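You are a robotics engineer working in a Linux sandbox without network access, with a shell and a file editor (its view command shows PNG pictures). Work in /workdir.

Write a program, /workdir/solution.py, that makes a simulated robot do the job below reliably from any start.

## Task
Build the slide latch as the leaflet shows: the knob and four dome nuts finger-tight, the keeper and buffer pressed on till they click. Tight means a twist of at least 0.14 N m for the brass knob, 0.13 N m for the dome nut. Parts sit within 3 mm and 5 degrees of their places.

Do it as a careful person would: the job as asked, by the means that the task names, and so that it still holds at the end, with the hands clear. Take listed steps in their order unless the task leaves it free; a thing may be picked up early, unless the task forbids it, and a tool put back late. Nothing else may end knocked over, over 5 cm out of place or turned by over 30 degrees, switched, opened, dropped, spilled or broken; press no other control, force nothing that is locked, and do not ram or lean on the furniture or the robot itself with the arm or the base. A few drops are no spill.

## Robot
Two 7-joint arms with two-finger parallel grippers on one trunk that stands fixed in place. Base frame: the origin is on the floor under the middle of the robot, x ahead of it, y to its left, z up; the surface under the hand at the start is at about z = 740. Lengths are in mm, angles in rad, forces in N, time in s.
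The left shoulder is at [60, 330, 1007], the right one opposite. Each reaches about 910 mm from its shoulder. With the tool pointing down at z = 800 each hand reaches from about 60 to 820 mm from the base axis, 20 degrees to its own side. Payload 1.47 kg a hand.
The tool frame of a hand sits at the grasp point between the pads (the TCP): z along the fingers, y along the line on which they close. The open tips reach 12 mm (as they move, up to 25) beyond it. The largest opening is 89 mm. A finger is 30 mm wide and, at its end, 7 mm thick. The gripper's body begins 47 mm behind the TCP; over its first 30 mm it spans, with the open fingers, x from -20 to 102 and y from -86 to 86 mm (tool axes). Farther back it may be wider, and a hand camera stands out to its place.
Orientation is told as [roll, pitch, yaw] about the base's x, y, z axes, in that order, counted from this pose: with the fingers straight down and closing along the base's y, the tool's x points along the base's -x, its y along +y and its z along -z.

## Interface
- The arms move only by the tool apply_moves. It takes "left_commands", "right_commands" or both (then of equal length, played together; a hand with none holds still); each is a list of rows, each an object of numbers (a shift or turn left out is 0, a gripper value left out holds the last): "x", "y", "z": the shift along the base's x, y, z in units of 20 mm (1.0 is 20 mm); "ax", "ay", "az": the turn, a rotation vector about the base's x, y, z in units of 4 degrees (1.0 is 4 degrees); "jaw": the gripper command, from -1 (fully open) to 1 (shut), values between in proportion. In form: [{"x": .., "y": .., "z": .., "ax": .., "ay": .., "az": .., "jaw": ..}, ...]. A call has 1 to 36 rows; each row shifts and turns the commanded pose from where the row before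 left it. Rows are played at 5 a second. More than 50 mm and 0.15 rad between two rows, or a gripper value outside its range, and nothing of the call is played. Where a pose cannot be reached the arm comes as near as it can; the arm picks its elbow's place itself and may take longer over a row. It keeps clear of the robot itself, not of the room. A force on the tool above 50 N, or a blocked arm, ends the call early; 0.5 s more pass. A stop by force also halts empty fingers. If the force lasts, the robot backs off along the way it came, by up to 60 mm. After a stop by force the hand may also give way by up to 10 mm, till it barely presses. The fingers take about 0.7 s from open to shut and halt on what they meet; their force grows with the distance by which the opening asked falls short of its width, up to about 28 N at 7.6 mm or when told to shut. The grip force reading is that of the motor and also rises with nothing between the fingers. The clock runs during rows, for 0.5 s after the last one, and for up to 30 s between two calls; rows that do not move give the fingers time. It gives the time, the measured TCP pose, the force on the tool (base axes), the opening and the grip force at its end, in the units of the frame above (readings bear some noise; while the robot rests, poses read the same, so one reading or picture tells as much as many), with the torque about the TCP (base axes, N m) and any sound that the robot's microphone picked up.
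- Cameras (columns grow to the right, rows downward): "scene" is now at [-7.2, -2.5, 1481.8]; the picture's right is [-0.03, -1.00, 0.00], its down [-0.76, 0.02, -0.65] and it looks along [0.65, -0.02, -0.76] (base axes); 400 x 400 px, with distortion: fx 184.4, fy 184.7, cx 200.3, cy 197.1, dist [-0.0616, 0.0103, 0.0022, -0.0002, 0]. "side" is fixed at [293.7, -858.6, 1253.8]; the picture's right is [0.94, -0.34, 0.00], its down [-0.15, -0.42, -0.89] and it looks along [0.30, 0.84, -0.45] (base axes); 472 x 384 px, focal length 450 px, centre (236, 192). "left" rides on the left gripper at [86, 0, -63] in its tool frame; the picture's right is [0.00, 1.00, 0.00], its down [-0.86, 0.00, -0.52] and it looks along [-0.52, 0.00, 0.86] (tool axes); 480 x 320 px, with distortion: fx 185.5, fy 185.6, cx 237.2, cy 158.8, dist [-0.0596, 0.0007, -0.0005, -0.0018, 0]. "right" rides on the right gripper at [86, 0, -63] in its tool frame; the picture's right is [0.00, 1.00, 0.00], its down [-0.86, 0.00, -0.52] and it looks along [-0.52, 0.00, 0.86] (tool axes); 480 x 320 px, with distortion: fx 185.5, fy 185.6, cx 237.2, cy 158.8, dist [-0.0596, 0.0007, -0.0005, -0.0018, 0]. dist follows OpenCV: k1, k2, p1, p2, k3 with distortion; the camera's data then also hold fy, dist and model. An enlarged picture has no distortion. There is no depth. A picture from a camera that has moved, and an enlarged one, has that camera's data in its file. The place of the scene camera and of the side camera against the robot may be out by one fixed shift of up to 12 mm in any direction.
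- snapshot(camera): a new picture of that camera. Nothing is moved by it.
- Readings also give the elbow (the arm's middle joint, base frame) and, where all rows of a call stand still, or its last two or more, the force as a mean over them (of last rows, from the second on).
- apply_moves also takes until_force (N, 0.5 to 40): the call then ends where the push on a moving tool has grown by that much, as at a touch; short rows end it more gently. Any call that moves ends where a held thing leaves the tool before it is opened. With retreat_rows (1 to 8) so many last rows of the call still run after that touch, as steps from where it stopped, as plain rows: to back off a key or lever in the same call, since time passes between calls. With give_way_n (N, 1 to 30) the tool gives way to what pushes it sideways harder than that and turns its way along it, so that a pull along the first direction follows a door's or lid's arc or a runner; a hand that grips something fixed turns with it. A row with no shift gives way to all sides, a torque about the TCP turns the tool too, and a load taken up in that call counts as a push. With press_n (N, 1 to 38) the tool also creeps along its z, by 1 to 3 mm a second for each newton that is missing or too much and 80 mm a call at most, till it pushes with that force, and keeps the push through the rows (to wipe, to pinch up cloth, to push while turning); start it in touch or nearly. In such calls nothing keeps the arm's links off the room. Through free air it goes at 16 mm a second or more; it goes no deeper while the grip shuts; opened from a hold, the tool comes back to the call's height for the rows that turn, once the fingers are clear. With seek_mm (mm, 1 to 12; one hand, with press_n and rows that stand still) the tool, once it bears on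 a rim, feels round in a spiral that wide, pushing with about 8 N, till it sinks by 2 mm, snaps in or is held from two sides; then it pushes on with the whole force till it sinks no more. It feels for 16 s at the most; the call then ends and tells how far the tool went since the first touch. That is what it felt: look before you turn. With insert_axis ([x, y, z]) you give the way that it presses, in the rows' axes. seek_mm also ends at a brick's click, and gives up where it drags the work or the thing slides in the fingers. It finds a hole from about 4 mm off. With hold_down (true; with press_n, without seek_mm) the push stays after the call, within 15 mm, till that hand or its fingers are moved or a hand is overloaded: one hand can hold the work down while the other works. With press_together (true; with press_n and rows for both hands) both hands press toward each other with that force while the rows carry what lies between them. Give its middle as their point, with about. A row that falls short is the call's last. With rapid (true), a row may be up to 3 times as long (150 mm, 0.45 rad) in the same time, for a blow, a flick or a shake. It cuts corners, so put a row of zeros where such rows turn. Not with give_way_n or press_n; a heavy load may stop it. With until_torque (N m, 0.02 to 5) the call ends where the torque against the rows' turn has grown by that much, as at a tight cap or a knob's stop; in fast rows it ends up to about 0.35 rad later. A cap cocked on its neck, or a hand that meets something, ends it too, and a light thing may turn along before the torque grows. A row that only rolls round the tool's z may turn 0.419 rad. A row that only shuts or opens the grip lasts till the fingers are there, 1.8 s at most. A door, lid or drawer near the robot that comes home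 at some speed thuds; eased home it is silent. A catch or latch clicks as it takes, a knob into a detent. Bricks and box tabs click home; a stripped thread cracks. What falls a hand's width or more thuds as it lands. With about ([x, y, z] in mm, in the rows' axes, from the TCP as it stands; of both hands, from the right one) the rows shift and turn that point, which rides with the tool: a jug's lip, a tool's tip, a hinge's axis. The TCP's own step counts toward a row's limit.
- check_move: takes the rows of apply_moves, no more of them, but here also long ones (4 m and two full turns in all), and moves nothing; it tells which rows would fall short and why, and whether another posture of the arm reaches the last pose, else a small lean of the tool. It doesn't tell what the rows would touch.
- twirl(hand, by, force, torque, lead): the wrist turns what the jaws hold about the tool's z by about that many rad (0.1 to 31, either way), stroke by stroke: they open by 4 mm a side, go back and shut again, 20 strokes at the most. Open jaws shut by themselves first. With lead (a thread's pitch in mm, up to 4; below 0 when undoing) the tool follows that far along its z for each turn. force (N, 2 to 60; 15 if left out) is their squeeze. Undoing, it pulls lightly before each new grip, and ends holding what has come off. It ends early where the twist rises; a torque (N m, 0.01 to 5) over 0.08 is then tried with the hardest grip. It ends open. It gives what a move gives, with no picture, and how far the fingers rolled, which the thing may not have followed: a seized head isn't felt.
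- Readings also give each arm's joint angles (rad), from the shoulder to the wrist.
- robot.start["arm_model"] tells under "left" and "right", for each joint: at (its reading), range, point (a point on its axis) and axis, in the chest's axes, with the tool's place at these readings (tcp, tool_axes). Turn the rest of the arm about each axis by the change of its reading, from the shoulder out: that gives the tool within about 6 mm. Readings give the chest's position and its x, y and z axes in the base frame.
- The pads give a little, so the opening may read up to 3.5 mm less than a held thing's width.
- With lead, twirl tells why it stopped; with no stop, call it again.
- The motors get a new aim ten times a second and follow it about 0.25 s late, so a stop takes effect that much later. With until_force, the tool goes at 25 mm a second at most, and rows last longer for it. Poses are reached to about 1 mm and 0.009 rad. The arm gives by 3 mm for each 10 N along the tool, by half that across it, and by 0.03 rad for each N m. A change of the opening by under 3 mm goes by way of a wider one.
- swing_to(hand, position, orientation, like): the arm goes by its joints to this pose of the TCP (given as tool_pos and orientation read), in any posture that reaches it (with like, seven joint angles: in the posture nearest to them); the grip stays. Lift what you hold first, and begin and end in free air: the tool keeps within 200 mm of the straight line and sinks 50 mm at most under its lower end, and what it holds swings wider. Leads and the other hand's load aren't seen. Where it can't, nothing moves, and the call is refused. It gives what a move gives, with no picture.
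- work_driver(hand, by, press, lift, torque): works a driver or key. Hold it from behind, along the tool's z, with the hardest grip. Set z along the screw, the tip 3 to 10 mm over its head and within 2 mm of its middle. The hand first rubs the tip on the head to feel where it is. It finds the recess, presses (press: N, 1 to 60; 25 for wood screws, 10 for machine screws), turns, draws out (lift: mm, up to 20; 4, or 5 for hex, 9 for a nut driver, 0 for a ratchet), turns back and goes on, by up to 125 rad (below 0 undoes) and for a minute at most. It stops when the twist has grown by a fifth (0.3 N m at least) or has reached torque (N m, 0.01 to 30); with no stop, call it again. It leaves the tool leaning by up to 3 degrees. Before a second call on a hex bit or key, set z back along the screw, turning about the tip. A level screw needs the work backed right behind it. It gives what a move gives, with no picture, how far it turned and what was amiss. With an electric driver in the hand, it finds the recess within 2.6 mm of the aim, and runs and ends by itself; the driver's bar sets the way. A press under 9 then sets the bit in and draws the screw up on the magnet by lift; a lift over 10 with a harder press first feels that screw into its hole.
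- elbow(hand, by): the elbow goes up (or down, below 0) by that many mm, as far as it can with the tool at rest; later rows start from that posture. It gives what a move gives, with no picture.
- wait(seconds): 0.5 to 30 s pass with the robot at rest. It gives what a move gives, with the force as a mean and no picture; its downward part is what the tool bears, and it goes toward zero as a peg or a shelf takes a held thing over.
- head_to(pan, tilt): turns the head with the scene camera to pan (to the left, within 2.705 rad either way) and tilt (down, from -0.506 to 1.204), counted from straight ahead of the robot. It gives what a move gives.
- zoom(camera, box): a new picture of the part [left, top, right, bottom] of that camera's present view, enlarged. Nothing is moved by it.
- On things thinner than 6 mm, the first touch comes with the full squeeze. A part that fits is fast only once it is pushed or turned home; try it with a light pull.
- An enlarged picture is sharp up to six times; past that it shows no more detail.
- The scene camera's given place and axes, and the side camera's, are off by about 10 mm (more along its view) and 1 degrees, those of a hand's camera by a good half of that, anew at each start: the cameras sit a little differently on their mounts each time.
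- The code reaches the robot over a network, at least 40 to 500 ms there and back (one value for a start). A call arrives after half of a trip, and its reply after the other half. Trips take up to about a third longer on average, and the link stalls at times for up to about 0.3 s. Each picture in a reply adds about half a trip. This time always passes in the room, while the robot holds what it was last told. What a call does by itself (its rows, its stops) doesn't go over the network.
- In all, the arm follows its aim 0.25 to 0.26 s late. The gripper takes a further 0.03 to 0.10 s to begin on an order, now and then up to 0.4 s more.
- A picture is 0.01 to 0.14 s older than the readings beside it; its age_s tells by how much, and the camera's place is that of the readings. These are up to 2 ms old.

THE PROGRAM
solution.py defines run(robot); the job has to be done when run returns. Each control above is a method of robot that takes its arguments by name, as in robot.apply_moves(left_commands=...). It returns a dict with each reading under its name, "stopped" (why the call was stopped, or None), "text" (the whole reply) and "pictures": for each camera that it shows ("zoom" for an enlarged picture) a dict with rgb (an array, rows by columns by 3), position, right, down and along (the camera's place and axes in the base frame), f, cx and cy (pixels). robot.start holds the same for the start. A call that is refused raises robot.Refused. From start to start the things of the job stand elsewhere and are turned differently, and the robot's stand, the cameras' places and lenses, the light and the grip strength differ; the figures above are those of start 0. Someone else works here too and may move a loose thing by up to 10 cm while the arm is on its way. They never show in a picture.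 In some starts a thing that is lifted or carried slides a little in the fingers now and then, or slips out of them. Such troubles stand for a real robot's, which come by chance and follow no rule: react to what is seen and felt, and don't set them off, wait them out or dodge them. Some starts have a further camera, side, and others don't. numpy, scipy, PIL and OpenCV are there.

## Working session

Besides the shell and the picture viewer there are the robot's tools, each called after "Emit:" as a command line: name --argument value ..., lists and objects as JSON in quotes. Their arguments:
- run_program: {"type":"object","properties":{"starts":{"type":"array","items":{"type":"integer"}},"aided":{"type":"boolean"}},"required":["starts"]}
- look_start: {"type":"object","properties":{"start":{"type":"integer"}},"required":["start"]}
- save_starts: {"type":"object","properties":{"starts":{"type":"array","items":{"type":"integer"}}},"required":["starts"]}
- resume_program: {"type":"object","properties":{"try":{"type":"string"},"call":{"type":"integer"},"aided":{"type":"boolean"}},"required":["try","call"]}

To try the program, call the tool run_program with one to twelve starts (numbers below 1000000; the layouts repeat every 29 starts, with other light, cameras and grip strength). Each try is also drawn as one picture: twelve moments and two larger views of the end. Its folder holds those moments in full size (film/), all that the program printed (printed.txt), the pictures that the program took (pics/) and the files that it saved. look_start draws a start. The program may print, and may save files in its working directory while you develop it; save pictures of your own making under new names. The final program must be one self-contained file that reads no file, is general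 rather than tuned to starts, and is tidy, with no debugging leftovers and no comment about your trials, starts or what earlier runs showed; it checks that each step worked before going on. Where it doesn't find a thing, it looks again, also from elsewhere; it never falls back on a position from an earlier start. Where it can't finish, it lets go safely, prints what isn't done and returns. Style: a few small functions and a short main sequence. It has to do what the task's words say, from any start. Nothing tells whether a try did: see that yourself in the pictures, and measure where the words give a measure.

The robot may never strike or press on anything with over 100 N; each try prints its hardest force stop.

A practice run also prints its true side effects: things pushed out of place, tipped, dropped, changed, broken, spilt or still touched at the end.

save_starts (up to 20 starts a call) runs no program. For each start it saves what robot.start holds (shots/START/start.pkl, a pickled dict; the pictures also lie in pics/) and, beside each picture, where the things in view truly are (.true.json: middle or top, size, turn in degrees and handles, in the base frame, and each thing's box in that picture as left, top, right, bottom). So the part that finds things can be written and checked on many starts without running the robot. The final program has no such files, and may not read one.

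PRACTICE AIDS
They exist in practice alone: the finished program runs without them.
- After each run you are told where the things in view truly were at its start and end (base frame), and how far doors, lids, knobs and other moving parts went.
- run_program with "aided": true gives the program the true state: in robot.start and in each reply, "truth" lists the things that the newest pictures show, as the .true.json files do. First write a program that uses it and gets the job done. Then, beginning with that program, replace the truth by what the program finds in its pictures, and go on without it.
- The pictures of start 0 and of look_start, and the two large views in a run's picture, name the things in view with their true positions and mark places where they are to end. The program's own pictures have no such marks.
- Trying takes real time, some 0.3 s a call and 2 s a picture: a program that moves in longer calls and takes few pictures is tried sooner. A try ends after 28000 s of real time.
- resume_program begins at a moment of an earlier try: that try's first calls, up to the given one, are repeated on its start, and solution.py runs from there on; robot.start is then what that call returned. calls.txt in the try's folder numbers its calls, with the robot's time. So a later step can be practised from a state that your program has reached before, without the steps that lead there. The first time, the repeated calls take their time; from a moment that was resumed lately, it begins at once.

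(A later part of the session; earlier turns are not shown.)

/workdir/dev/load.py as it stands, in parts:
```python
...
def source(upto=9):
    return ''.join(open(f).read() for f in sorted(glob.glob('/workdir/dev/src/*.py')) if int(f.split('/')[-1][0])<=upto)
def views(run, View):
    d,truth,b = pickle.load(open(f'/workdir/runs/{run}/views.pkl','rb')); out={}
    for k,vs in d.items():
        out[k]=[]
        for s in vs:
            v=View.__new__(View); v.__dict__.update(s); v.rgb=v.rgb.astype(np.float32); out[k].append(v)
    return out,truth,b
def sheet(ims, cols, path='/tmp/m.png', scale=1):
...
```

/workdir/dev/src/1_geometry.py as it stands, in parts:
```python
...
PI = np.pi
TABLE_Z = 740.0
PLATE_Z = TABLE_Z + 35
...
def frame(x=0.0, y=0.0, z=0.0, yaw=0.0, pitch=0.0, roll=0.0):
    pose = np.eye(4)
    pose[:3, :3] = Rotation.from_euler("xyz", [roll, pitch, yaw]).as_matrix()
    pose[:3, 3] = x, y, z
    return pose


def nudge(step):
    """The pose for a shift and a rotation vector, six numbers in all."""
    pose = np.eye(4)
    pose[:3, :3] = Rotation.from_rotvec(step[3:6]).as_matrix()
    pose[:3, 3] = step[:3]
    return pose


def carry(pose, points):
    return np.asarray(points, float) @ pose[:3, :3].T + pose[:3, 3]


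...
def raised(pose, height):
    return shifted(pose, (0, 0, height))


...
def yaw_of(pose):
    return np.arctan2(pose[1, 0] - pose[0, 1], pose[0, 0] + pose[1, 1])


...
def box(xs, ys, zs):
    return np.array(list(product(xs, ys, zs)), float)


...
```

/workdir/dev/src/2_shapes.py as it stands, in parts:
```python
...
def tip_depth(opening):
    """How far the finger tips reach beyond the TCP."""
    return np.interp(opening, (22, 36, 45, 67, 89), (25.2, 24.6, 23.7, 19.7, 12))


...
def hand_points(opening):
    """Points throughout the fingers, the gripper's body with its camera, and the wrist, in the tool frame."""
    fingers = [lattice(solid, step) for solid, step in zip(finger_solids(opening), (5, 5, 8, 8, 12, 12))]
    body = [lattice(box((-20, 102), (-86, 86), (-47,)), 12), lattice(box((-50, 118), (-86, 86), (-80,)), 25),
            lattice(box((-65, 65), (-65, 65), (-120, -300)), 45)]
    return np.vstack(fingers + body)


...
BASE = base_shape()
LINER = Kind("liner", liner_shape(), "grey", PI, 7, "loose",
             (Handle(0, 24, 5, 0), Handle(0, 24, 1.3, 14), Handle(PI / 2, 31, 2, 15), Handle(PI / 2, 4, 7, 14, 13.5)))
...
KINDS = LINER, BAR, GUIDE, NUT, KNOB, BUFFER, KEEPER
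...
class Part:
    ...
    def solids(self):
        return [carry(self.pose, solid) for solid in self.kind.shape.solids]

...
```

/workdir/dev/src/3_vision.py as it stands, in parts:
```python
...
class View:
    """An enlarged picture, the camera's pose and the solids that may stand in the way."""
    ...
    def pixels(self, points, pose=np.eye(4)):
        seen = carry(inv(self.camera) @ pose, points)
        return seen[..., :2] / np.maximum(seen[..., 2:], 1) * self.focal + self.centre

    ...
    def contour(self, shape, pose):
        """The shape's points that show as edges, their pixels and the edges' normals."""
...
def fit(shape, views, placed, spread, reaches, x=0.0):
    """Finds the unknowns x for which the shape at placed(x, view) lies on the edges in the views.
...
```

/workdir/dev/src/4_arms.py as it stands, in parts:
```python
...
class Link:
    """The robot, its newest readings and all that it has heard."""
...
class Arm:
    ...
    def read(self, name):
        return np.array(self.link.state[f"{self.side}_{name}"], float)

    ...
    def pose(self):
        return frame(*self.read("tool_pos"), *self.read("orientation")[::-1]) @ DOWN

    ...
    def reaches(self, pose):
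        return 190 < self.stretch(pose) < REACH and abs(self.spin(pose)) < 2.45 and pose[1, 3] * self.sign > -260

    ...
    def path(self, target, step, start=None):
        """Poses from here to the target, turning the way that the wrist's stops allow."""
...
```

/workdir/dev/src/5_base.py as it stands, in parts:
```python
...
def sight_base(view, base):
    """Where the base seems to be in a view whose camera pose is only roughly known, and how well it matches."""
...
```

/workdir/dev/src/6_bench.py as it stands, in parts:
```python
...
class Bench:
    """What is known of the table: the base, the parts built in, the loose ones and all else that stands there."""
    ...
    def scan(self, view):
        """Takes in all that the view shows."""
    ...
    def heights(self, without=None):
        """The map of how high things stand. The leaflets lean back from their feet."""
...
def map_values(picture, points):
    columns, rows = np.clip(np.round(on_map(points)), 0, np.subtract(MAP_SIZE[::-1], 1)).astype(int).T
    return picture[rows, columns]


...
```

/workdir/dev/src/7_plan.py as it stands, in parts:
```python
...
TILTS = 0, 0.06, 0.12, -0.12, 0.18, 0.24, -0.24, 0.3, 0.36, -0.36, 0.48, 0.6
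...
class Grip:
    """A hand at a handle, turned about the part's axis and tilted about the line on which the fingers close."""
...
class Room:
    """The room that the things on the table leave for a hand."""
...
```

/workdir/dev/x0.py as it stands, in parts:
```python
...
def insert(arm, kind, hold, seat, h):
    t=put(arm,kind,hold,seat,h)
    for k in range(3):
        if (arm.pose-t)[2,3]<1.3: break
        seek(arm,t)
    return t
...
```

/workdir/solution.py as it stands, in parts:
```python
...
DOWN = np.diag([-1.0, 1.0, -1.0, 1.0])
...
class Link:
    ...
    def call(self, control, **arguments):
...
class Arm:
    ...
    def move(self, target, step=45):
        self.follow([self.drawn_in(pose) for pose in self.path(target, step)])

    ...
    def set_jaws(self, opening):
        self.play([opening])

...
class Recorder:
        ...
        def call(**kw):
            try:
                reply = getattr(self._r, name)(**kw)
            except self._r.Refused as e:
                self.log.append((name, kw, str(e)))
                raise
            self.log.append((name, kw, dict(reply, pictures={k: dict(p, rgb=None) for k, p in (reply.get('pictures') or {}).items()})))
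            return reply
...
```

```bash
cd /workdir && for f in build.sh debug.py dbg0.py ed.py load.py showlog.py showviews.py t4.py t_plan.py; do echo "#### $f"; cat dev/$f; done
```

```text
#### build.sh
#!/bin/bash
# usage: build.sh MAXDIGIT extra.py...
cd /workdir; n=$1; shift
(for f in dev/src/[1-$n]*.py; do cat $f; echo; echo; done; cat "$@" dev/debug.py) > solution.py
python3 -m py_compile solution.py && rm -rf __pycache__
#### debug.py
# ================================================================ development harness
import pickle as _pickle, time as _time, traceback as _tb, copy as _copy
np.set_printoptions(precision=2, suppress=True, linewidth=200)


class Recorder:
    def __init__(self, robot):
        self._r = robot; self.start = robot.start; self.Refused = robot.Refused; self.log = []
        if 'left' not in (self.start.get('pictures') or {}):
            lens = dict(f=185.5, cx=237.2, cy=158.8, dist=[-0.06, 0.0007], rgb=np.zeros((320, 480, 3), np.uint8))
            self.start = dict(self.start, pictures=dict(left=lens, right=lens))

    def __getattr__(self, name):
        def call(**kw):
            try:
                reply = getattr(self._r, name)(**kw)
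            except self._r.Refused as e:
                self.log.append((name, kw, str(e)))
                raise
            self.log.append((name, kw, dict(reply, pictures={k: dict(p, rgb=None) for k, p in (reply.get('pictures') or {}).items()})))
            return reply
        return call


_run = run
_VIEWS = []
_look = Arm.look


def _logged_look(self, points, screens=()):
    import sys
    v = _look(self, points, screens)
    f = sys._getframe(1); L = f.f_locals
    part = L.get('part')
    _VIEWS.append(dict(n=len(REC.log), side=self.side, who=f.f_code.co_name, focal=v.focal, centre=v.centre, camera=v.camera,
                       screens=v.screens, tool=self.pose, opening=self.opening, kind=part and part.kind.name, pose=part and part.pose.copy(),
                       base=L['bench'].base if 'bench' in L else None))
    return v


Arm.look = _logged_look


def run(robot):
    global REC
    REC = rec = Recorder(robot)
    t0 = _time.time()
    try:
        _run(rec)
    except Exception:
        _tb.print_exc(file=__import__('sys').stdout)
    finally:
        if type(robot).__name__ != 'Replay':
            _pickle.dump((robot.start, rec.log), open('log.pkl', 'wb'))
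            _pickle.dump(_VIEWS, open('views.pkl', 'wb'))
        print('calls', len(rec.log), 'pictures', sum(n == 'zoom' for n, _, _ in rec.log), 'real s', round(_time.time() - t0))
#### dbg0.py
VERBOSE = False
def debug(*a):
    if VERBOSE or not str(a[0]).startswith("    ?"):
        print(f'[{len(REC.log)}]' if 'REC' in globals() else '', *a)
#### ed.py
def edit(p, *pairs):
    p='/workdir/dev/src/'+p; s=open(p).read()
    for a,b in pairs:
        if isinstance(a,tuple):
            i=s.index(a[0]); j=s.index(a[1],i) if a[1] else len(s); s=s[:i]+b+s[j:]
        else:
            assert a in s,(p,a); s=s.replace(a,b)
    open(p,'w').write(s)
#### load.py
import glob, pickle, sys
import numpy as np
from PIL import Image
np.set_printoptions(precision=2, suppress=True, linewidth=200)
def source(upto=9):
    return ''.join(open(f).read() for f in sorted(glob.glob('/workdir/dev/src/*.py')) if int(f.split('/')[-1][0])<=upto)
def views(run, View):
    d,truth,b = pickle.load(open(f'/workdir/runs/{run}/views.pkl','rb')); out={}
    for k,vs in d.items():
        out[k]=[]
        for s in vs:
            v=View.__new__(View); v.__dict__.update(s); v.rgb=v.rgb.astype(np.float32); out[k].append(v)
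    return out,truth,b
def sheet(ims, cols, path='/tmp/m.png', scale=1):
    ims=[np.clip(i,0,255).astype(np.uint8) for i in ims]
    ims=[np.dstack([i]*3) if i.ndim==2 else i for i in ims]
    h=max(i.shape[0] for i in ims); w=max(i.shape[1] for i in ims)
    W=np.zeros((h*((len(ims)+cols-1)//cols),w*cols,3),np.uint8)
    for k,i in enumerate(ims): W[(k//cols)*h:(k//cols)*h+i.shape[0],(k%cols)*w:(k%cols)*w+i.shape[1]]=i
    im=Image.fromarray(W)
    if scale!=1: im=im.resize((int(im.width*scale),int(im.height*scale)),Image.LANCZOS)
    im.save(path)
def overlay(v, shape, pose, text=''):
    import cv2
    im=np.clip(v.rgb,0,255).astype(np.uint8).copy()
    if shape is not None:
        for p in v.contour(shape,pose)[1]: cv2.circle(im,(int(p[0]*16),int(p[1]*16)),10,(0,255,255),-1,cv2.LINE_AA,4)
    cv2.putText(im,text,(3,12),0,0.42,(255,255,0),1,cv2.LINE_AA)
    return im
def logged(run, View):
    """Views logged by the harness, with their pictures."""
    import cv2
    out=[]
    files=sorted(glob.glob(f'/workdir/runs/{run}/pics/*_zoom.png'),key=lambda f:int(f.split('/')[-1].split('_')[0]))
    S=pickle.load(open(f'/workdir/runs/{run}/views.pkl','rb'))
    for s,f in zip(S,files[len(files)-len(S):]):
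        rgb=np.array(Image.open(f).convert('RGB'))
        v=View(cv2.GaussianBlur(rgb.astype(np.float32),(0,0),0.8),s['focal'],s['centre'],s['camera'],s['screens']); v.meta=s; out.append(v)
    return out
#### showlog.py
import pickle,sys,numpy as np
s,log=pickle.load(open(f'/workdir/runs/{sys.argv[1]}/log.pkl','rb'))
for i in range(int(sys.argv[2]),min(len(log),int(sys.argv[3]))+1):
    n,k,r=log[i-1]
    side='left' if 'left_commands' in k else 'right' if 'right_commands' in k else None
    if isinstance(r,str): print(i,n,'REFUSED',r); continue
    if not side: print(i,n,r.get('clock','')); continue
    ex=' | '.join(l for l in r['text'].split('\n') if not l.startswith(('left_','right_','clock','chest','head pan','stopped','right joints allow','left joints allow')))
    print(i,r['clock'],side[0],len(k[side+'_commands']),{a:b for a,b in k.items() if 'commands' not in a and a!='insert_axis'},r[side+'_tool_pos'],r[side+'_orientation'],r[side+'_contact_force'],r[side+'_ft_torque'][2],r[side+'_width'],(r['stopped'] or '')[11:75],ex[:200])
#### showviews.py
import sys; sys.path.insert(0,'/workdir/dev')
from load import *
exec(source(9))
K={k.name:k for k in KINDS}
V={v.meta['n']:v for v in logged(sys.argv[1],View)}
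ims=[]
for n in map(int,sys.argv[2:]):
    v=V[min(V,key=lambda m:abs(m-n))]; m=v.meta
    ims.append(overlay(v,K[m['kind']].shape if m['kind'] else None,m['pose'],f"{m['n']} {m['who']} {m['side']}"))
sheet(ims,min(3,len(ims)),scale=0.9)
#### t4.py
import sys,time; sys.path.insert(0,'/workdir/dev')
from load import *
exec(source(6)); exec(open('/workdir/dev/dbg0.py').read()); VERBOSE=len(sys.argv)>1
ims=[]
for run in ('006_start0','006_start3','006_start7','006_start9'):
    V,truth,b=views(run,View)
    base=frame(b[0],b[1],PLATE_Z,-PI/2); B=Bench(base)
    for side in ('right','left'):
        vs=V['cal',side]; sp=np.r_[6,6,6,.015,.015,.015]
        placed=lambda x,view: view.camera@inv(view.camera@nudge(x))@base
        marks=[(v,v.contour(BASE,sight_base(v,base)[0])) for v in vs]
        x=least_squares(lambda x:np.concatenate([x/sp]+[(v.pixels(p[::20],placed(x,v))-q[::20]).ravel() for v,(p,q,_) in marks]),0*sp,x_scale=sp,loss='soft_l1').x
        x,sh=fit(BASE,vs,placed,sp,(1,.7,.5,.5),x)
        for v in V['survey',side]:
            v.camera=v.camera@nudge(x); v.screens+=B.solids(); t=time.time(); B.scan(v); dt=time.time()-t
    T={tuple(t['centre']):t for t in truth}
    print(run,round(dt,1),[(p.kind.name,min(np.round(norm(np.array(c[:2])-p.pose[:2,3]),1).item() for c in T)) for p in B.loose])
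    ims.append((B.heights()-TABLE_Z)[100:850,100:1250]*3+60*B.table[100:850,100:1250])
sheet(ims,2,scale=0.6)
#### t_plan.py
import sys,time,json,glob; sys.path.insert(0,'/workdir/dev')
from load import *
exec(source(9)); exec(open('/workdir/dev/dbg0.py').read())
class Fake: start={}
arms=Link(Fake()).arms
for run in ('006_start0','006_start3','006_start7','006_start9'):
    V,truth,b=views(run,View)
    base=frame(b[0],b[1],PLATE_Z,-PI/2); B=Bench(base)
    for side in ('right','left'):
        vs=V['cal',side]; sp=np.r_[6,6,6,.015,.015,.015]
        placed=lambda x,view: view.camera@inv(view.camera@nudge(x))@base
        marks=[(v,v.contour(BASE,sight_base(v,base)[0])) for v in vs]
        x=least_squares(lambda x:np.concatenate([x/sp]+[(v.pixels(p[::20],placed(x,v))-q[::20]).ravel() for v,(p,q,_) in marks]),0*sp,x_scale=sp,loss='soft_l1').x
        x,sh=fit(BASE,vs,placed,sp,(1,.7,.5,.5),x)
        for v in V['survey',side]:
            v.camera=v.camera@nudge(x); v.screens+=B.solids(); B.scan(v)
    if run=='006_start7': B.loose.append(Part(BAR,frame(814,-107,740,np.radians(13)))); B.clutter[:]=0; B.card[:]=0
    print(run,b)
    for kind,seat in STEPS:
        seat=base@seat; t=time.time()
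        ps=[plan_pick(arms,Room(B,p),p,seat) for p in B.loose if p.kind is kind]
        if not ps: print('  none',kind.name); continue
        p=min(ps,key=lambda p:p.cost); g=p.grip; B.loose.remove(p.part)
        s=f"  {kind.name} {p.part.pose[:2,3].round()} {g.arm.side} tilt {g.tilt} open {g.opening} cost {p.cost:.1f} direct {p.direct} {time.time()-t:.1f}s"
        if not p.direct:
            t=time.time(); s+=f" spot {plan_spot(arms,B,Load(g.arm,p.part,inv(g.pose),g.handle.width,1),seat)[:2,3]} {time.time()-t:.1f}s"
        part=Part(kind,seat); B.built.append(part)
        if kind.joint=='thread':
            t=time.time(); g,a=plan_strokes(arms,Room(B,part),part); s+=f" strokes {g.arm.side} {g.tilt} {np.degrees(a):.0f} {time.time()-t:.1f}s"
        print(s)
```

```bash
cd /workdir && python3 dev/t4.py
```

```text
006_start0 3.3 [('guide', 1.7), ('slide bar', 2.2), ('liner', 2.6), ('guide', 0.7), ('dome nut', 1.5), ('buffer', 0.6), ('liner', 0.7), ('dome nut', 2.0), ('knob', 0.7), ('keeper', 1.1), ('dome nut', 0.7), ('dome nut', 1.4)]
006_start3 3.0 [('liner', 1.2), ('keeper', 0.5), ('guide', 0.7), ('guide', 0.9), ('dome nut', 1.4), ('dome nut', 2.4), ('slide bar', 0.5), ('liner', 1.1), ('dome nut', 3.6), ('buffer', 0.4), ('knob', 1.5), ('dome nut', 2.5)]
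006_start7 3.6 [('dome nut', 0.7), ('guide', 0.5), ('liner', 1.0), ('guide', 0.1), ('liner', 0.8), ('dome nut', 4.1), ('dome nut', 1.4), ('buffer', 0.9), ('dome nut', 1.6), ('knob', 1.7), ('keeper', 0.5)]
006_start9 2.8 [('guide', 0.9), ('slide bar', 0.9), ('liner', 1.1), ('guide', 0.3), ('dome nut', 2.6), ('dome nut', 1.0), ('liner', 0.7), ('buffer', 0.7), ('keeper', 0.7), ('dome nut', 2.9), ('dome nut', 2.2)]
```

View /tmp/m.png

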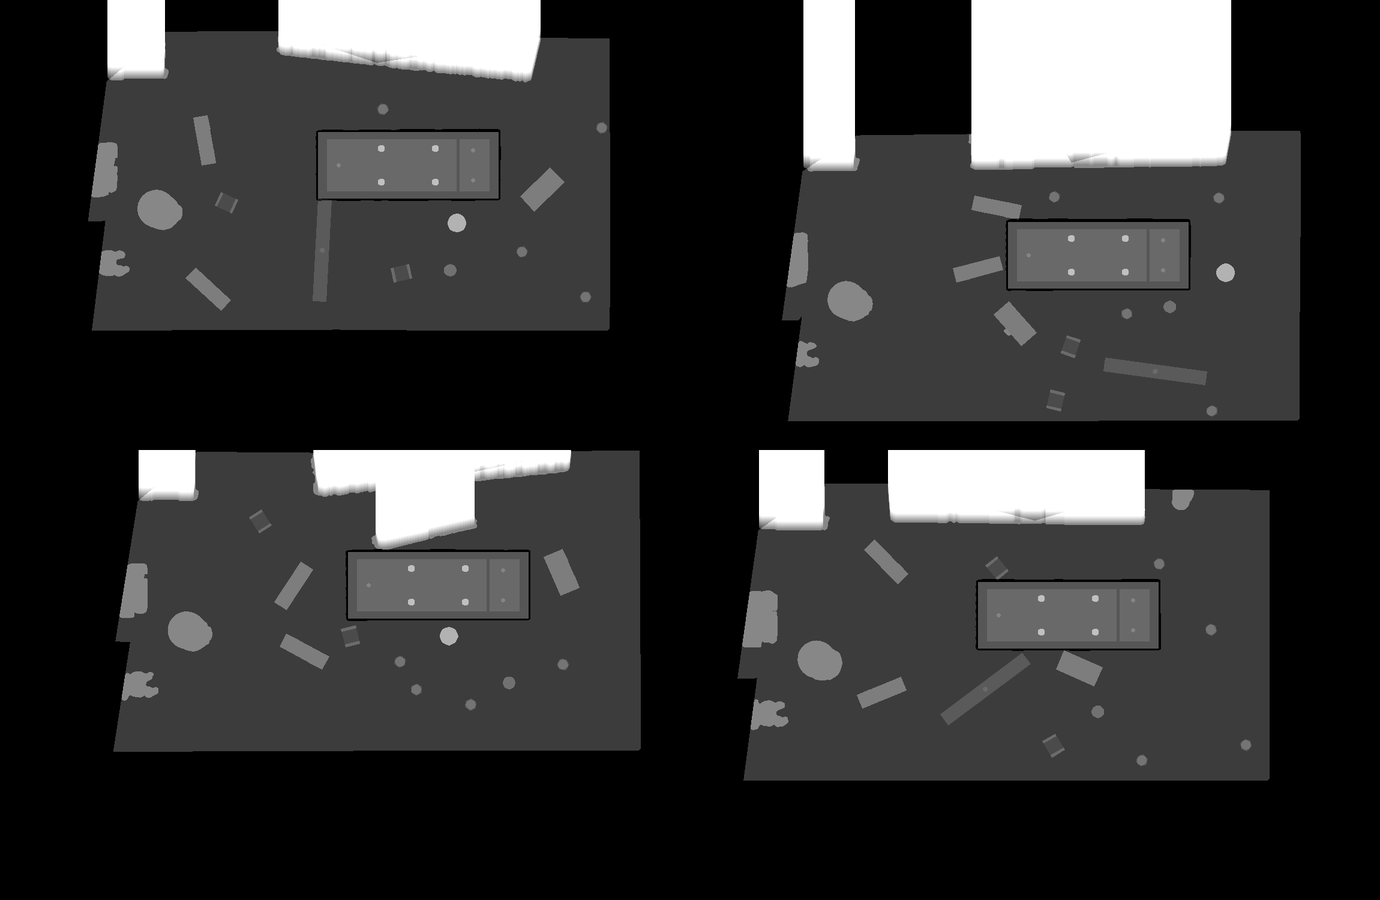

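```bash
cd /workdir && timeout 550 python3 dev/t_plan.py 2>&1 | tail -40
```

```text
  dome nut [ 455. -375.] right tilt 0.06 open 35 cost 0.8 direct True 0.4s strokes right 0.12 120 0.1s
  dome nut [ 531. -269.] right tilt 0 open 35 cost 0.5 direct True 0.4s strokes right 0 180 0.1s
  dome nut [ 738. -402.] right tilt 0 open 35 cost 0.7 direct True 0.3s strokes right 0 180 0.1s
  dome nut [768. -38.] right tilt 0.36 open 35 cost 2.4 direct True 0.2s strokes right 0 180 0.1s
  knob [ 579. -161.] right tilt 0 open 48 cost 0.5 direct True 0.1s strokes right 0 240 0.1s
  buffer [ 500. -150.] left tilt 0 open 38 cost 0.8 direct True 0.1s
  keeper [ 635. -303.] right tilt 0 open 52 cost 0.5 direct True 0.0s
006_start3 (525.0, -80.0)
  liner [373. -34.] left tilt 0 open 42 cost 0.4 direct True 0.1s
  liner [283.  -9.] right tilt 0 open 42 cost 0.4 direct True 0.0s
  slide bar [ 331. -175.] right tilt 0 open 40 cost 0.5 direct True 0.0s
  guide [502. 121.] left tilt 0 open 42 cost 0.4 direct True 0.1s
  guide [604.  89.] left tilt -0.12 open 42 cost 2.1 direct True 0.1s
  dome nut [ 428. -128.] right tilt 0 open 35 cost 0.4 direct True 1.0s strokes right 0 180 0.1s
  dome nut [ 621. -281.] right tilt 0.36 open 35 cost 1.4 direct True 1.0s strokes right 0 180 0.1s
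  dome nut [ 266. -269.] right tilt -0.24 open 35 cost 1.5 direct True 0.8s strokes right 0 180 0.1s
  dome nut [622.  -7.] right tilt 0.36 open 35 cost 4.7 direct True 0.6s strokes right 0 180 0.1s
  knob [ 496. -292.] right tilt 0 open 48 cost 0.3 direct True 0.1s strokes right 0 240 0.1s
  buffer [ 439. -199.] right tilt 0.06 open 38 cost 0.5 direct True 0.1s
  keeper [411.  58.] right tilt 0 open 52 cost 0.9 direct True 0.1s
006_start7 (725.0, -130.0)
  liner [640.  16.] right tilt 0.06 open 42 cost 0.9 direct True 0.2s
  liner [832. 166.] left tilt 0.48 open 22 cost 5.6 direct False 0.2s spot [520. -65.] 0.1s
  slide bar [ 814. -107.] right tilt 0.36 open 26 cost 5.2 direct False 0.2s spot [500. -65.] 0.1s
  guide [615.  93.] right tilt 0.06 open 42 cost 1.1 direct True 0.1s
  guide [724. 111.] left tilt 0 open 42 cost 4.1 direct False 0.1s spot [520. -65.] 0.1s
  dome nut [ 526. -184.] right tilt 0.18 open 35 cost 1.2 direct True 0.3s strokes right 0.18 60 0.1s
  dome nut [551. -93.] right tilt 0.06 open 35 cost 0.8 direct True 0.2s strokes right 0.06 120 0.1s
  dome nut [ 593. -338.] right tilt 0 open 35 cost 0.6 direct True 0.1s strokes right 0 180 0.1s
  dome nut [598. -66.] right tilt 0.06 open 35 cost 0.6 direct True 0.1s strokes right 0 240 0.1s
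  knob [ 640. -148.] right tilt 0 open 48 cost 0.7 direct True 0.1s strokes right 0 240 0.1s
  buffer [ 562. -248.] right tilt 0.18 open 38 cost 1.1 direct True 0.1s
  keeper [ 747. -336.] right tilt 0 open 52 cost 0.7 direct True 0.0s
006_start9 (675.0, -30.0)
  liner [458.  -6.] right tilt 0 open 42 cost 0.7 direct True 0.4s
Traceback (most recent call last):
  File "/workdir/dev/t_plan.py", line 24, in <module>
    s=f"  {kind.name} {p.part.pose[:2,3].round()} {g.arm.side} tilt {g.tilt} open {g.opening} cost {p.cost:.1f} direct {p.direct} {time.time()-t:.1f}s"
                                                   ^^^^^
AttributeError: 'NoneType' object has no attribute 'arm'
```

```bash
cd /workdir && cat > dev/t5.py <<'EOF'
import sys,time,json,glob; sys.path.insert(0,'/workdir/dev')
from load import *
exec(source(9)); exec(open('/workdir/dev/dbg0.py').read())
class Fake: start={}
arms=Link(Fake()).arms
run='006_start9'
V,truth,b=views(run,View)
base=frame(b[0],b[1],PLATE_Z,-PI/2); B=Bench(base)
for side in ('right','left'):
    vs=V['cal',side]; sp=np.r_[6,6,6,.015,.015,.015]
    placed=lambda x,view: view.camera@inv(view.camera@nudge(x))@base
    marks=[(v,v.contour(BASE,sight_base(v,base)[0])) for v in vs]
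    x=least_squares(lambda x:np.concatenate([x/sp]+[(v.pixels(p[::20],placed(x,v))-q[::20]).ravel() for v,(p,q,_) in marks]),0*sp,x_scale=sp,loss='soft_l1').x
    x,sh=fit(BASE,vs,placed,sp,(1,.7,.5,.5),x)
    for v in V['survey',side]:
        v.camera=v.camera@nudge(x); v.screens+=B.solids(); B.scan(v)
pickle.dump((B.base,[(p.kind.name,p.pose) for p in B.loose],B.table,B.clutter,B.card),open('/tmp/b9.pkl','wb'))
for t in truth: print(t)
for p in B.loose: print(p.kind.name,p.pose[:3,3],np.degrees(yaw_of(p.pose)))
H=B.heights()
print([ (y, 1050-np.max(np.nonzero(H[:,700-y]>TABLE_Z+45)[0])) for y in range(-150,260,30) if (H[:,700-y]>TABLE_Z+45).any()])
EOF
python3 dev/t5.py
```

```text
{'name': 'nylon liner', 'centre': [753.0, 88.0, 748.0], 'size': [24.0, 31.0, 16.0], 'yaw': -51.0, 'tilt': 0, 'foot_top_z': [740.0, 756.0]}
{'name': 'bolt guide', 'centre': [545.0, 281.0, 751.0], 'size': [24.0, 80.0, 22.0], 'yaw': 22.0, 'tilt': 0, 'foot_top_z': [740.0, 762.0]}
{'name': 'nylon liner', 'centre': [458.0, -5.0, 748.0], 'size': [24.0, 31.0, 16.0], 'yaw': -59.0, 'tilt': 0, 'foot_top_z': [740.0, 756.0]}
{'name': 'bolt guide', 'centre': [764.0, 273.0, 751.0], 'size': [24.0, 80.0, 22.0], 'yaw': -46.0, 'tilt': 0, 'foot_top_z': [740.0, 762.0]}
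{'name': 'slide bar', 'centre': [551.0, 108.0, 748.0], 'size': [170.0, 22.0, 16.0], 'yaw': 127.0, 'tilt': 0, 'foot_top_z': [740.0, 756.0]}
{'name': 'brass knob', 'centre': [865.0, -217.0, 760.0], 'size': [30.0, 30.0, 40.0], 'yaw': 124.0, 'tilt': 0, 'foot_top_z': [740.0, 780.0]}
{'name': 'dome nut', 'centre': [431.0, -154.0, 749.0], 'size': [17.0, 20.0, 19.0], 'yaw': -29.0, 'tilt': 0, 'foot_top_z': [740.0, 759.0]}
{'name': 'dome nut', 'centre': [649.0, -270.0, 749.0], 'size': [17.0, 20.0, 19.0], 'yaw': -146.0, 'tilt': 0, 'foot_top_z': [740.0, 759.0]}
{'name': 'dome nut', 'centre': [458.0, -326.0, 749.0], 'size': [17.0, 20.0, 19.0], 'yaw': 156.0, 'tilt': 0, 'foot_top_z': [740.0, 759.0]}
{'name': 'dome nut', 'centre': [759.0, -183.0, 749.0], 'size': [17.0, 20.0, 19.0], 'yaw': 137.0, 'tilt': 0, 'foot_top_z': [740.0, 759.0]}
{'name': 'brass keeper', 'centre': [587.0, -48.0, 751.0], 'size': [34.0, 70.0, 22.0], 'yaw': -24.0, 'tilt': 0, 'foot_top_z': [740.0, 762.0]}
{'name': 'rubber buffer', 'centre': [514.0, -80.0, 749.0], 'size': [20.0, 20.0, 18.0], 'yaw': 24.0, 'tilt': 0, 'foot_top_z': [740.0, 758.0]}
{'name': 'cracked wheel', 'centre': [595.0, 380.0, 751.0], 'size': [56.0, 56.0, 22.0], 'yaw': -90.0, 'tilt': 0, 'foot_top_z': [740.0, 762.0]}
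{'name': 'nylon liner', 'centre': [753.0, 88.0, 748.0], 'size': [24.0, 31.0, 16.0], 'yaw': -51.0, 'tilt': 0, 'foot_top_z': [740.0, 756.0]}
{'name': 'bolt guide', 'centre': [545.0, 281.0, 751.0], 'size': [24.0, 80.0, 22.0], 'yaw': 22.0, 'tilt': 0, 'foot_top_z': [740.0, 762.0]}
{'name': 'nylon liner', 'centre': [458.0, -5.0, 748.0], 'size': [24.0, 31.0, 16.0], 'yaw': -59.0, 'tilt': 0, 'foot_top_z': [740.0, 756.0]}
{'name': 'bolt guide', 'centre': [764.0, 273.0, 751.0], 'size': [24.0, 80.0, 22.0], 'yaw': -46.0, 'tilt': 0, 'foot_top_z': [740.0, 762.0]}
{'name': 'slide bar', 'centre': [551.0, 108.0, 748.0], 'size': [170.0, 22.0, 16.0], 'yaw': 127.0, 'tilt': 0, 'foot_top_z': [740.0, 756.0]}
{'name': 'brass knob', 'centre': [865.0, -217.0, 760.0], 'size': [30.0, 30.0, 40.0], 'yaw': 124.0, 'tilt': 0, 'foot_top_z': [740.0, 780.0]}
{'name': 'dome nut', 'centre': [431.0, -154.0, 749.0], 'size': [17.0, 20.0, 19.0], 'yaw': -29.0, 'tilt': 0, 'foot_top_z': [740.0, 759.0]}
{'name': 'dome nut', 'centre': [649.0, -270.0, 749.0], 'size': [17.0, 20.0, 19.0], 'yaw': -146.0, 'tilt': 0, 'foot_top_z': [740.0, 759.0]}
{'name': 'dome nut', 'centre': [458.0, -326.0, 749.0], 'size': [17.0, 20.0, 19.0], 'yaw': 156.0, 'tilt': 0, 'foot_top_z': [740.0, 759.0]}
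{'name': 'dome nut', 'centre': [759.0, -183.0, 749.0], 'size': [17.0, 20.0, 19.0], 'yaw': 137.0, 'tilt': 0, 'foot_top_z': [740.0, 759.0]}
{'name': 'brass keeper', 'centre': [587.0, -48.0, 751.0], 'size': [34.0, 70.0, 22.0], 'yaw': -24.0, 'tilt': 0, 'foot_top_z': [740.0, 762.0]}
{'name': 'rubber buffer', 'centre': [514.0, -80.0, 749.0], 'size': [20.0, 20.0, 18.0], 'yaw': 24.0, 'tilt': 0, 'foot_top_z': [740.0, 758.0]}
{'name': 'combination spanner', 'centre': [510.0, 545.0, 757.0], 'size': [215.0, 39.0, 11.0], 'yaw': -90.0, 'tilt': 2, 'foot_top_z': [750.0, 763.0], 'handles': [[509.0, 544.0, 757.0]]}
{'name': 'spanner rest', 'centre': [510.0, 545.0, 747.0], 'size': [112.0, 48.0, 14.0], 'yaw': -90.0, 'tilt': 0, 'foot_top_z': [740.0, 754.0]}
{'name': 'cracked wheel', 'centre': [595.0, 380.0, 751.0], 'size': [56.0, 56.0, 22.0], 'yaw': -90.0, 'tilt': 0, 'foot_top_z': [740.0, 762.0]}
{'name': 'axle nut', 'centre': [670.0, 491.0, 826.0], 'size': [17.0, 20.0, 8.0], 'yaw': -90.0, 'tilt': 0, 'foot_top_z': [822.0, 830.0]}
guide [545.91 281.02 740.  ] -157.54082013909002
slide bar [551.85 108.13 740.  ] -143.20167651256196
liner [753.83  88.74 740.  ] 128.5797588011433
guide [763.81 273.27 740.  ] -45.556764522127615
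dome nut [ 433.17 -152.64  740.  ] 15.359806428258416
dome nut [ 458.95 -326.01  740.  ] 43.32410041193431
liner [457.7   -5.66 740.  ] 121.11687184039346
buffer [514.3  -79.41 740.  ] 0.0006455361204667618
keeper [586.49 -48.42 740.  ] -24.107474551846977
dome nut [ 650.96 -267.88  740.  ] 38.21095131764654
dome nut [ 760.61 -181.52  740.  ] 44.88068623803213
[(-150, np.int64(834)), (-120, np.int64(834)), (-90, np.int64(834)), (-60, np.int64(834)), (-30, np.int64(834)), (0, np.int64(835)), (30, np.int64(836)), (60, np.int64(837)), (90, np.int64(836)), (120, np.int64(837)), (150, np.int64(837)), (180, np.int64(837)), (210, np.int64(838)), (240, np.int64(838))]
```

```bash
cd /workdir && cat > dev/t6.py <<'EOF'
import sys,time,json,glob; sys.path.insert(0,'/workdir/dev')
from load import *
exec(source(9)); exec(open('/workdir/dev/dbg0.py').read())
class Fake: start={}
arms=Link(Fake()).arms
K={k.name:k for k in KINDS}
base,loose,table,clutter,card=pickle.load(open('/tmp/b9.pkl','rb'))
B=Bench(base); B.loose=[Part(K[n],p) for n,p in loose]; B.table,B.clutter,B.card=table,clutter,card
part=B.loose[2]; room=Room(B,part); out=[]
for aside,tilt,arm,handle,play in product((0,7,-7,15,-15),TILTS,arms,LINER.handles,(6,)):
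    for turn in LINER.turns:
        g=Grip(arm,handle,turn,tilt,aside,play); pose=part.pose@g.pose
        if not(arm.reaches(pose) and arm.reaches(raised(pose,25))): continue
        pts=carry(pose,hand_points(round(g.opening))); c=pts[:,2]-map_values(room.tight,pts)
        out.append((c.min(),aside,tilt,arm.side,LINER.handles.index(handle),round(turn,1),pts[c.argmin()],hand_points(round(g.opening))[c.argmin()],(c<0).sum()))
for o in sorted(out,key=lambda o:-o[0])[:14]: print(o)
EOF
python3 dev/t6.py
```

```text
(np.float64(-7.0702274354882775), 7, 0.6, 'right', 1, np.float64(0.0), array([730.51,  98.28, 761.63]), array([-15.  , -22.  ,   0.48]), np.int64(5))
(np.float64(-7.0702274354882775), 7, 0.6, 'left', 1, np.float64(0.0), array([730.51,  98.28, 761.63]), array([-15.  , -22.  ,   0.48]), np.int64(5))
(np.float64(-7.0702274354882775), 15, 0.6, 'right', 1, np.float64(0.0), array([730.51,  98.28, 761.63]), array([-15.  , -22.  ,   0.48]), np.int64(5))
(np.float64(-7.0702274354882775), 15, 0.6, 'left', 1, np.float64(0.0), array([730.51,  98.28, 761.63]), array([-15.  , -22.  ,   0.48]), np.int64(5))
(np.float64(-8.006818966189144), 7, 0.48, 'right', 1, np.float64(0.0), array([863.1 ,  65.9 , 859.29]), array([102.,  86., -47.]), np.int64(3))
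(np.float64(-8.006818966189144), 7, 0.48, 'left', 1, np.float64(0.0), array([863.1 ,  65.9 , 859.29]), array([102.,  86., -47.]), np.int64(3))
(np.float64(-8.006818966189144), 15, 0.48, 'right', 1, np.float64(0.0), array([863.1 ,  65.9 , 859.29]), array([102.,  86., -47.]), np.int64(3))
(np.float64(-8.006818966189144), 15, 0.48, 'left', 1, np.float64(0.0), array([863.1 ,  65.9 , 859.29]), array([102.,  86., -47.]), np.int64(3))
(np.float64(-8.20914907531187), 0, -0.24, 'left', 1, np.float64(3.1), array([730.68,  98.42, 760.49]), array([15.  , 22.  ,  5.36]), np.int64(5))
(np.float64(-10.69644603517213), -7, -0.24, 'left', 1, np.float64(3.1), array([700.22,   9.31, 793.3 ]), array([ 90.91, -28.67, -47.  ]), np.int64(4))
(np.float64(-10.69644603517213), -15, -0.24, 'left', 1, np.float64(3.1), array([700.22,   9.31, 793.3 ]), array([ 90.91, -28.67, -47.  ]), np.int64(4))
(np.float64(-11.512151830236348), 7, 0.36, 'left', 3, np.float64(3.1), array([862.91,  68.27, 855.79]), array([102., -86., -47.]), np.int64(5))
(np.float64(-11.512151830236348), 15, 0.36, 'left', 3, np.float64(3.1), array([862.91,  68.27, 855.79]), array([102., -86., -47.]), np.int64(5))
(np.float64(-12.720372694327352), 7, 0.48, 'left', 3, np.float64(3.1), array([731.34,  67.23, 755.98]), array([-9. , 17.5, 18.2]), np.int64(8))
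```

```bash
cd /workdir && ls runs/022_start0 runs/022_start0/film && python3 - <<'EOF'
from PIL import Image
import glob
fs=sorted(glob.glob('runs/022_start0/film/*'))
print(Image.open(fs[0]).size)
ims=[Image.open(f).convert('RGB') for f in fs[:12]]
w,h=ims[0].size
W=Image.new('RGB',(w*3,h*2))
for k,i in enumerate(ims[0:12:2]): W.paste(i,((k%3)*w,(k//3)*h))
W.thumbnail((1600,1200)); W.save('/tmp/m.png')
EOF
```

```text
runs/022_start0:
calls.txt
film
film.png
log.pkl
pics
printed.txt
solution.py
views.pkl

runs/022_start0/film:
00_0s.png
01_52s.png
02_102s.png
03_165s.png
04_274s.png
05_428s.png
06_657s.png
07_814s.png
08_1003s.png
09_1236s.png
10_1525s.png
11_1808s.png
(640, 400)
```

View /tmp/m.png

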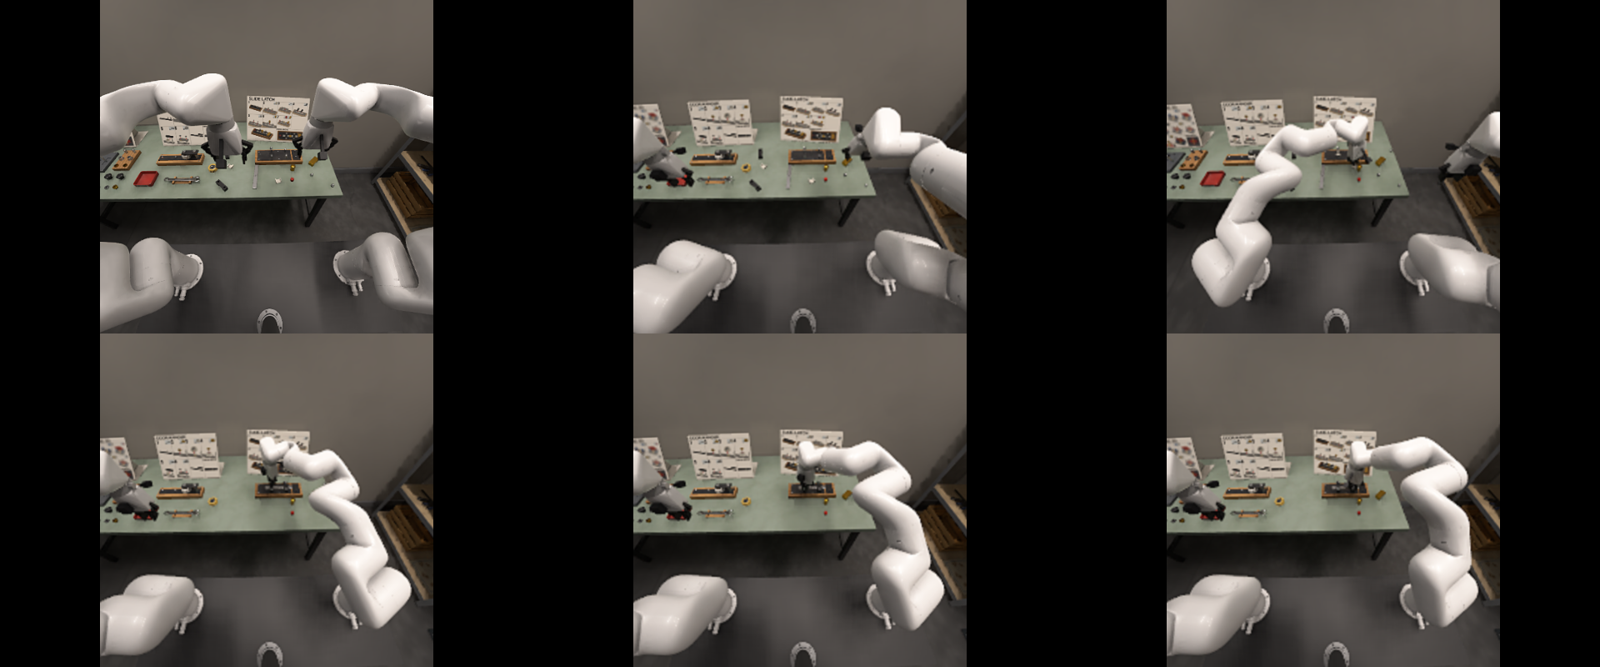

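```bash
cd /workdir && cat > dev/e7.py <<'EOF'
def run(robot):
    link = Link(robot); right, left = link.arms
    left.move(frame(430, 200, 1000, -PI/2) @ frame(pitch=-0.9) @ DOWN @ frame(yaw=0)) if False else None
    out = []
    def snap(tag):
        for cam in ('scene', 'side'):
            if cam not in robot.start['pictures']: continue
            p = robot.start['pictures'][cam]
            v = right.pose[:3, 3] + (0, 0, 70) - np.array(p['position'])
            u, w = (v @ p['right']) / (v @ p['along']) * p['f'] + p['cx'], (v @ p['down']) / (v @ p['along']) * p['f'] + p['cy']
            h = 170 / (v @ p['along']) * p['f']
            z = link.call('zoom', camera=cam, box=[u - h, w - h, u + h, w + h])['pictures']['zoom']
            out.append((tag, cam, z, right.pose, right.opening))
    left.move(left.rest)
    for yaw, pitch, opening in ((0.5, 0, 88), (0.5, 0, 30), (1.2, 0, 30), (2.8, 0, 30), (2.8, 1.0, 30), (2.8, 1.0, 88)):
        try:
            right.move(frame(520, -150, 1000, yaw, pitch) @ DOWN); right.set_jaws(opening)
        except Trouble as e: print(e)
        snap((yaw, pitch, opening))
    import pickle; pickle.dump(out, open('hand.pkl', 'wb'))
EOF
cp solution.py /tmp/solution_keep.py; dev/build.sh 4 dev/dbg0.py dev/e7.py
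```

```text
(no output)
```

Emit:
run_program --starts '[0]' --aided true

```text
start 0: the program ran to its end; ended at 16 s after 6 calls; force stops 0; side effects: none; picture: runs/023_start0/film.png
truly, at the start (base frame, mm): nylon liner middle [495.0, -68.0, 748.0], turned -167.0 degrees; bolt guide middle [716.0, 259.0, 751.0], turned -80.0 degrees; nylon liner middle [610.0, 223.0, 748.0], turned -26.0 degrees; bolt guide middle [467.0, 253.0, 751.0], turned -43.0 degrees; slide bar middle [531.0, 64.0, 748.0], turned -3.0 degrees; brass knob middle [578.0, -161.0, 760.0], turned 136.0 degrees; dome nut middle [737.0, -402.0, 749.0], turned -113.0 degrees; dome nut middle [532.0, -271.0, 749.0], turned 36.0 degrees; dome nut middle [454.0, -375.0, 749.0], turned -82.0 degrees; dome nut middle [767.0, -38.0, 749.0], turned -167.0 degrees; brass keeper middle [634.0, -304.0, 751.0], turned -136.0 degrees; rubber buffer middle [500.0, -149.0, 749.0], turned 167.0 degrees; cracked wheel middle [595.0, 330.0, 751.0], turned -90.0 degrees
truly, at the end (base frame, mm): nylon liner middle [495.0, -68.0, 748.0], turned -167.0 degrees; bolt guide middle [716.0, 259.0, 751.0], turned -80.0 degrees; nylon liner middle [610.0, 223.0, 748.0], turned -26.0 degrees; bolt guide middle [467.0, 253.0, 751.0], turned -43.0 degrees; slide bar middle [531.0, 64.0, 748.0], turned -3.0 degrees; brass knob middle [578.0, -161.0, 760.0], turned 136.0 degrees; dome nut middle [737.0, -402.0, 749.0], turned -113.0 degrees; dome nut middle [532.0, -271.0, 749.0], turned 36.0 degrees; dome nut middle [454.0, -375.0, 749.0], turned -82.0 degrees; dome nut middle [767.0, -38.0, 749.0], turned -167.0 degrees; brass keeper middle [634.0, -304.0, 751.0], turned -136.0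 degrees; rubber buffer middle [500.0, -149.0, 749.0], turned 167.0 degrees; combination spanner middle [510.0, 495.0, 757.0], turned -90.0 degrees; spanner rest middle [510.0, 495.0, 747.0], turned -90.0 degrees; axle nut middle [670.0, 505.0, 826.0], turned -90.0 degrees; axle nut middle [670.0, 441.0, 826.0], turned -90.0 degrees
Traceback (most recent call last):
  File "solution.py", line 732, in run
    _run(rec)
    ~~~~^^^^^
  File "solution.py", line 682, in run
    snap((yaw, pitch, opening))
    ~~~~^^^^^^^^^^^^^^^^^^^^^^^
  File "solution.py", line 675, in snap
    z = link.call('zoom', camera=cam, box=[u - h, w - h, u + h, w + h])['pictures']['zoom']
        ~~~~~~~~~^^^^^^^^^^^^^^^^^^^^^^^^^^^^^^^^^^^^^^^^^^^^^^^^^^^^^^
  File "solution.py", line 507, in call
    raise Trouble(f"{control} was refused: {refusal}") from None
<run_path>.Trouble: zoom was refused: -14.333010600302345 is not a number from 0 to 384
calls 6 pictures 2 real s 12
```

```bash
cd /workdir && python3 - <<'EOF'
s=open('dev/e7.py').read()
s=s.replace("z = link.call('zoom'","H, W = p['rgb'].shape[:2]; u = min(max(u, h), W - h); w = min(max(w, h), H - h)\n            z = link.call('zoom'").replace("520, -150, 1000","520, -150, 900")
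open('dev/e7.py','w').write(s)
EOF
dev/build.sh 4 dev/dbg0.py dev/e7.py
```

```text
(no output)
```

Emit:
run_program --starts '[0]' --aided true

```text
start 0: the program ran to its end; ended at 31 s after 26 calls; force stops 0; side effects: none; picture: runs/024_start0/film.png
truly, at the start (base frame, mm): nylon liner middle [495.0, -68.0, 748.0], turned -167.0 degrees; bolt guide middle [716.0, 259.0, 751.0], turned -80.0 degrees; nylon liner middle [610.0, 223.0, 748.0], turned -26.0 degrees; bolt guide middle [467.0, 253.0, 751.0], turned -43.0 degrees; slide bar middle [531.0, 64.0, 748.0], turned -3.0 degrees; brass knob middle [578.0, -161.0, 760.0], turned 136.0 degrees; dome nut middle [737.0, -402.0, 749.0], turned -113.0 degrees; dome nut middle [532.0, -271.0, 749.0], turned 36.0 degrees; dome nut middle [454.0, -375.0, 749.0], turned -82.0 degrees; dome nut middle [767.0, -38.0, 749.0], turned -167.0 degrees; brass keeper middle [634.0, -304.0, 751.0], turned -136.0 degrees; rubber buffer middle [500.0, -149.0, 749.0], turned 167.0 degrees; cracked wheel middle [595.0, 330.0, 751.0], turned -90.0 degrees
truly, at the end (base frame, mm): nylon liner middle [495.0, -68.0, 748.0], turned -167.0 degrees; bolt guide middle [716.0, 259.0, 751.0], turned -80.0 degrees; nylon liner middle [610.0, 223.0, 748.0], turned -26.0 degrees; bolt guide middle [467.0, 253.0, 751.0], turned -43.0 degrees; slide bar middle [531.0, 64.0, 748.0], turned -3.0 degrees; brass knob middle [578.0, -161.0, 760.0], turned 136.0 degrees; dome nut middle [737.0, -402.0, 749.0], turned -113.0 degrees; dome nut middle [532.0, -271.0, 749.0], turned 36.0 degrees; dome nut middle [454.0, -375.0, 749.0], turned -82.0 degrees; dome nut middle [767.0, -38.0, 749.0], turned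 -167.0 degrees; brass keeper middle [634.0, -304.0, 751.0], turned -136.0 degrees; rubber buffer middle [500.0, -149.0, 749.0], turned 167.0 degrees; combination spanner middle [510.0, 495.0, 757.0], turned -90.0 degrees; spanner rest middle [510.0, 495.0, 747.0], turned -90.0 degrees; axle nut middle [670.0, 505.0, 826.0], turned -90.0 degrees; axle nut middle [670.0, 441.0, 826.0], turned -90.0 degrees
calls 26 pictures 12 real s 36
```

```bash
cd /workdir && cat > dev/t7.py <<'EOF'
import sys; sys.path.insert(0,'/workdir/dev')
from load import *
exec(source(4))
out=pickle.load(open('runs/024_start0/hand.pkl','rb')); ims=[]
for tag,cam,z,pose,op in out:
    C=np.eye(4); C[:3,:3]=np.c_[z['right'],z['down'],z['along']]; C[:3,3]=z['position']
    v=View(z['rgb'].astype(np.float32),z['f'],np.array([z['cx'],z['cy']]),C)
    im=np.clip(z['rgb']*1.6,0,255).astype(np.uint8).copy()
    for b,c in ((box((-20,102),(-86,86),(-47,)),(0,255,255)),(box((62,102),(-25,25),(-47,)),(255,255,0))):
        p=v.pixels(b,pose)[[0,1,3,2]]; cv2.polylines(im,[p.round().astype(np.int32)],True,c,1,cv2.LINE_AA)
    cv2.circle(im,tuple(v.pixels([0,0,tip_depth(op)],pose).round().astype(int).tolist()),2,(255,0,0),-1)
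    cv2.putText(im,f'{tag} {cam}',(3,12),0,0.42,(255,255,0),1,cv2.LINE_AA); ims.append(im)
sheet(ims,4,scale=0.85)
EOF
python3 dev/t7.py
```

```text
(no output)
```

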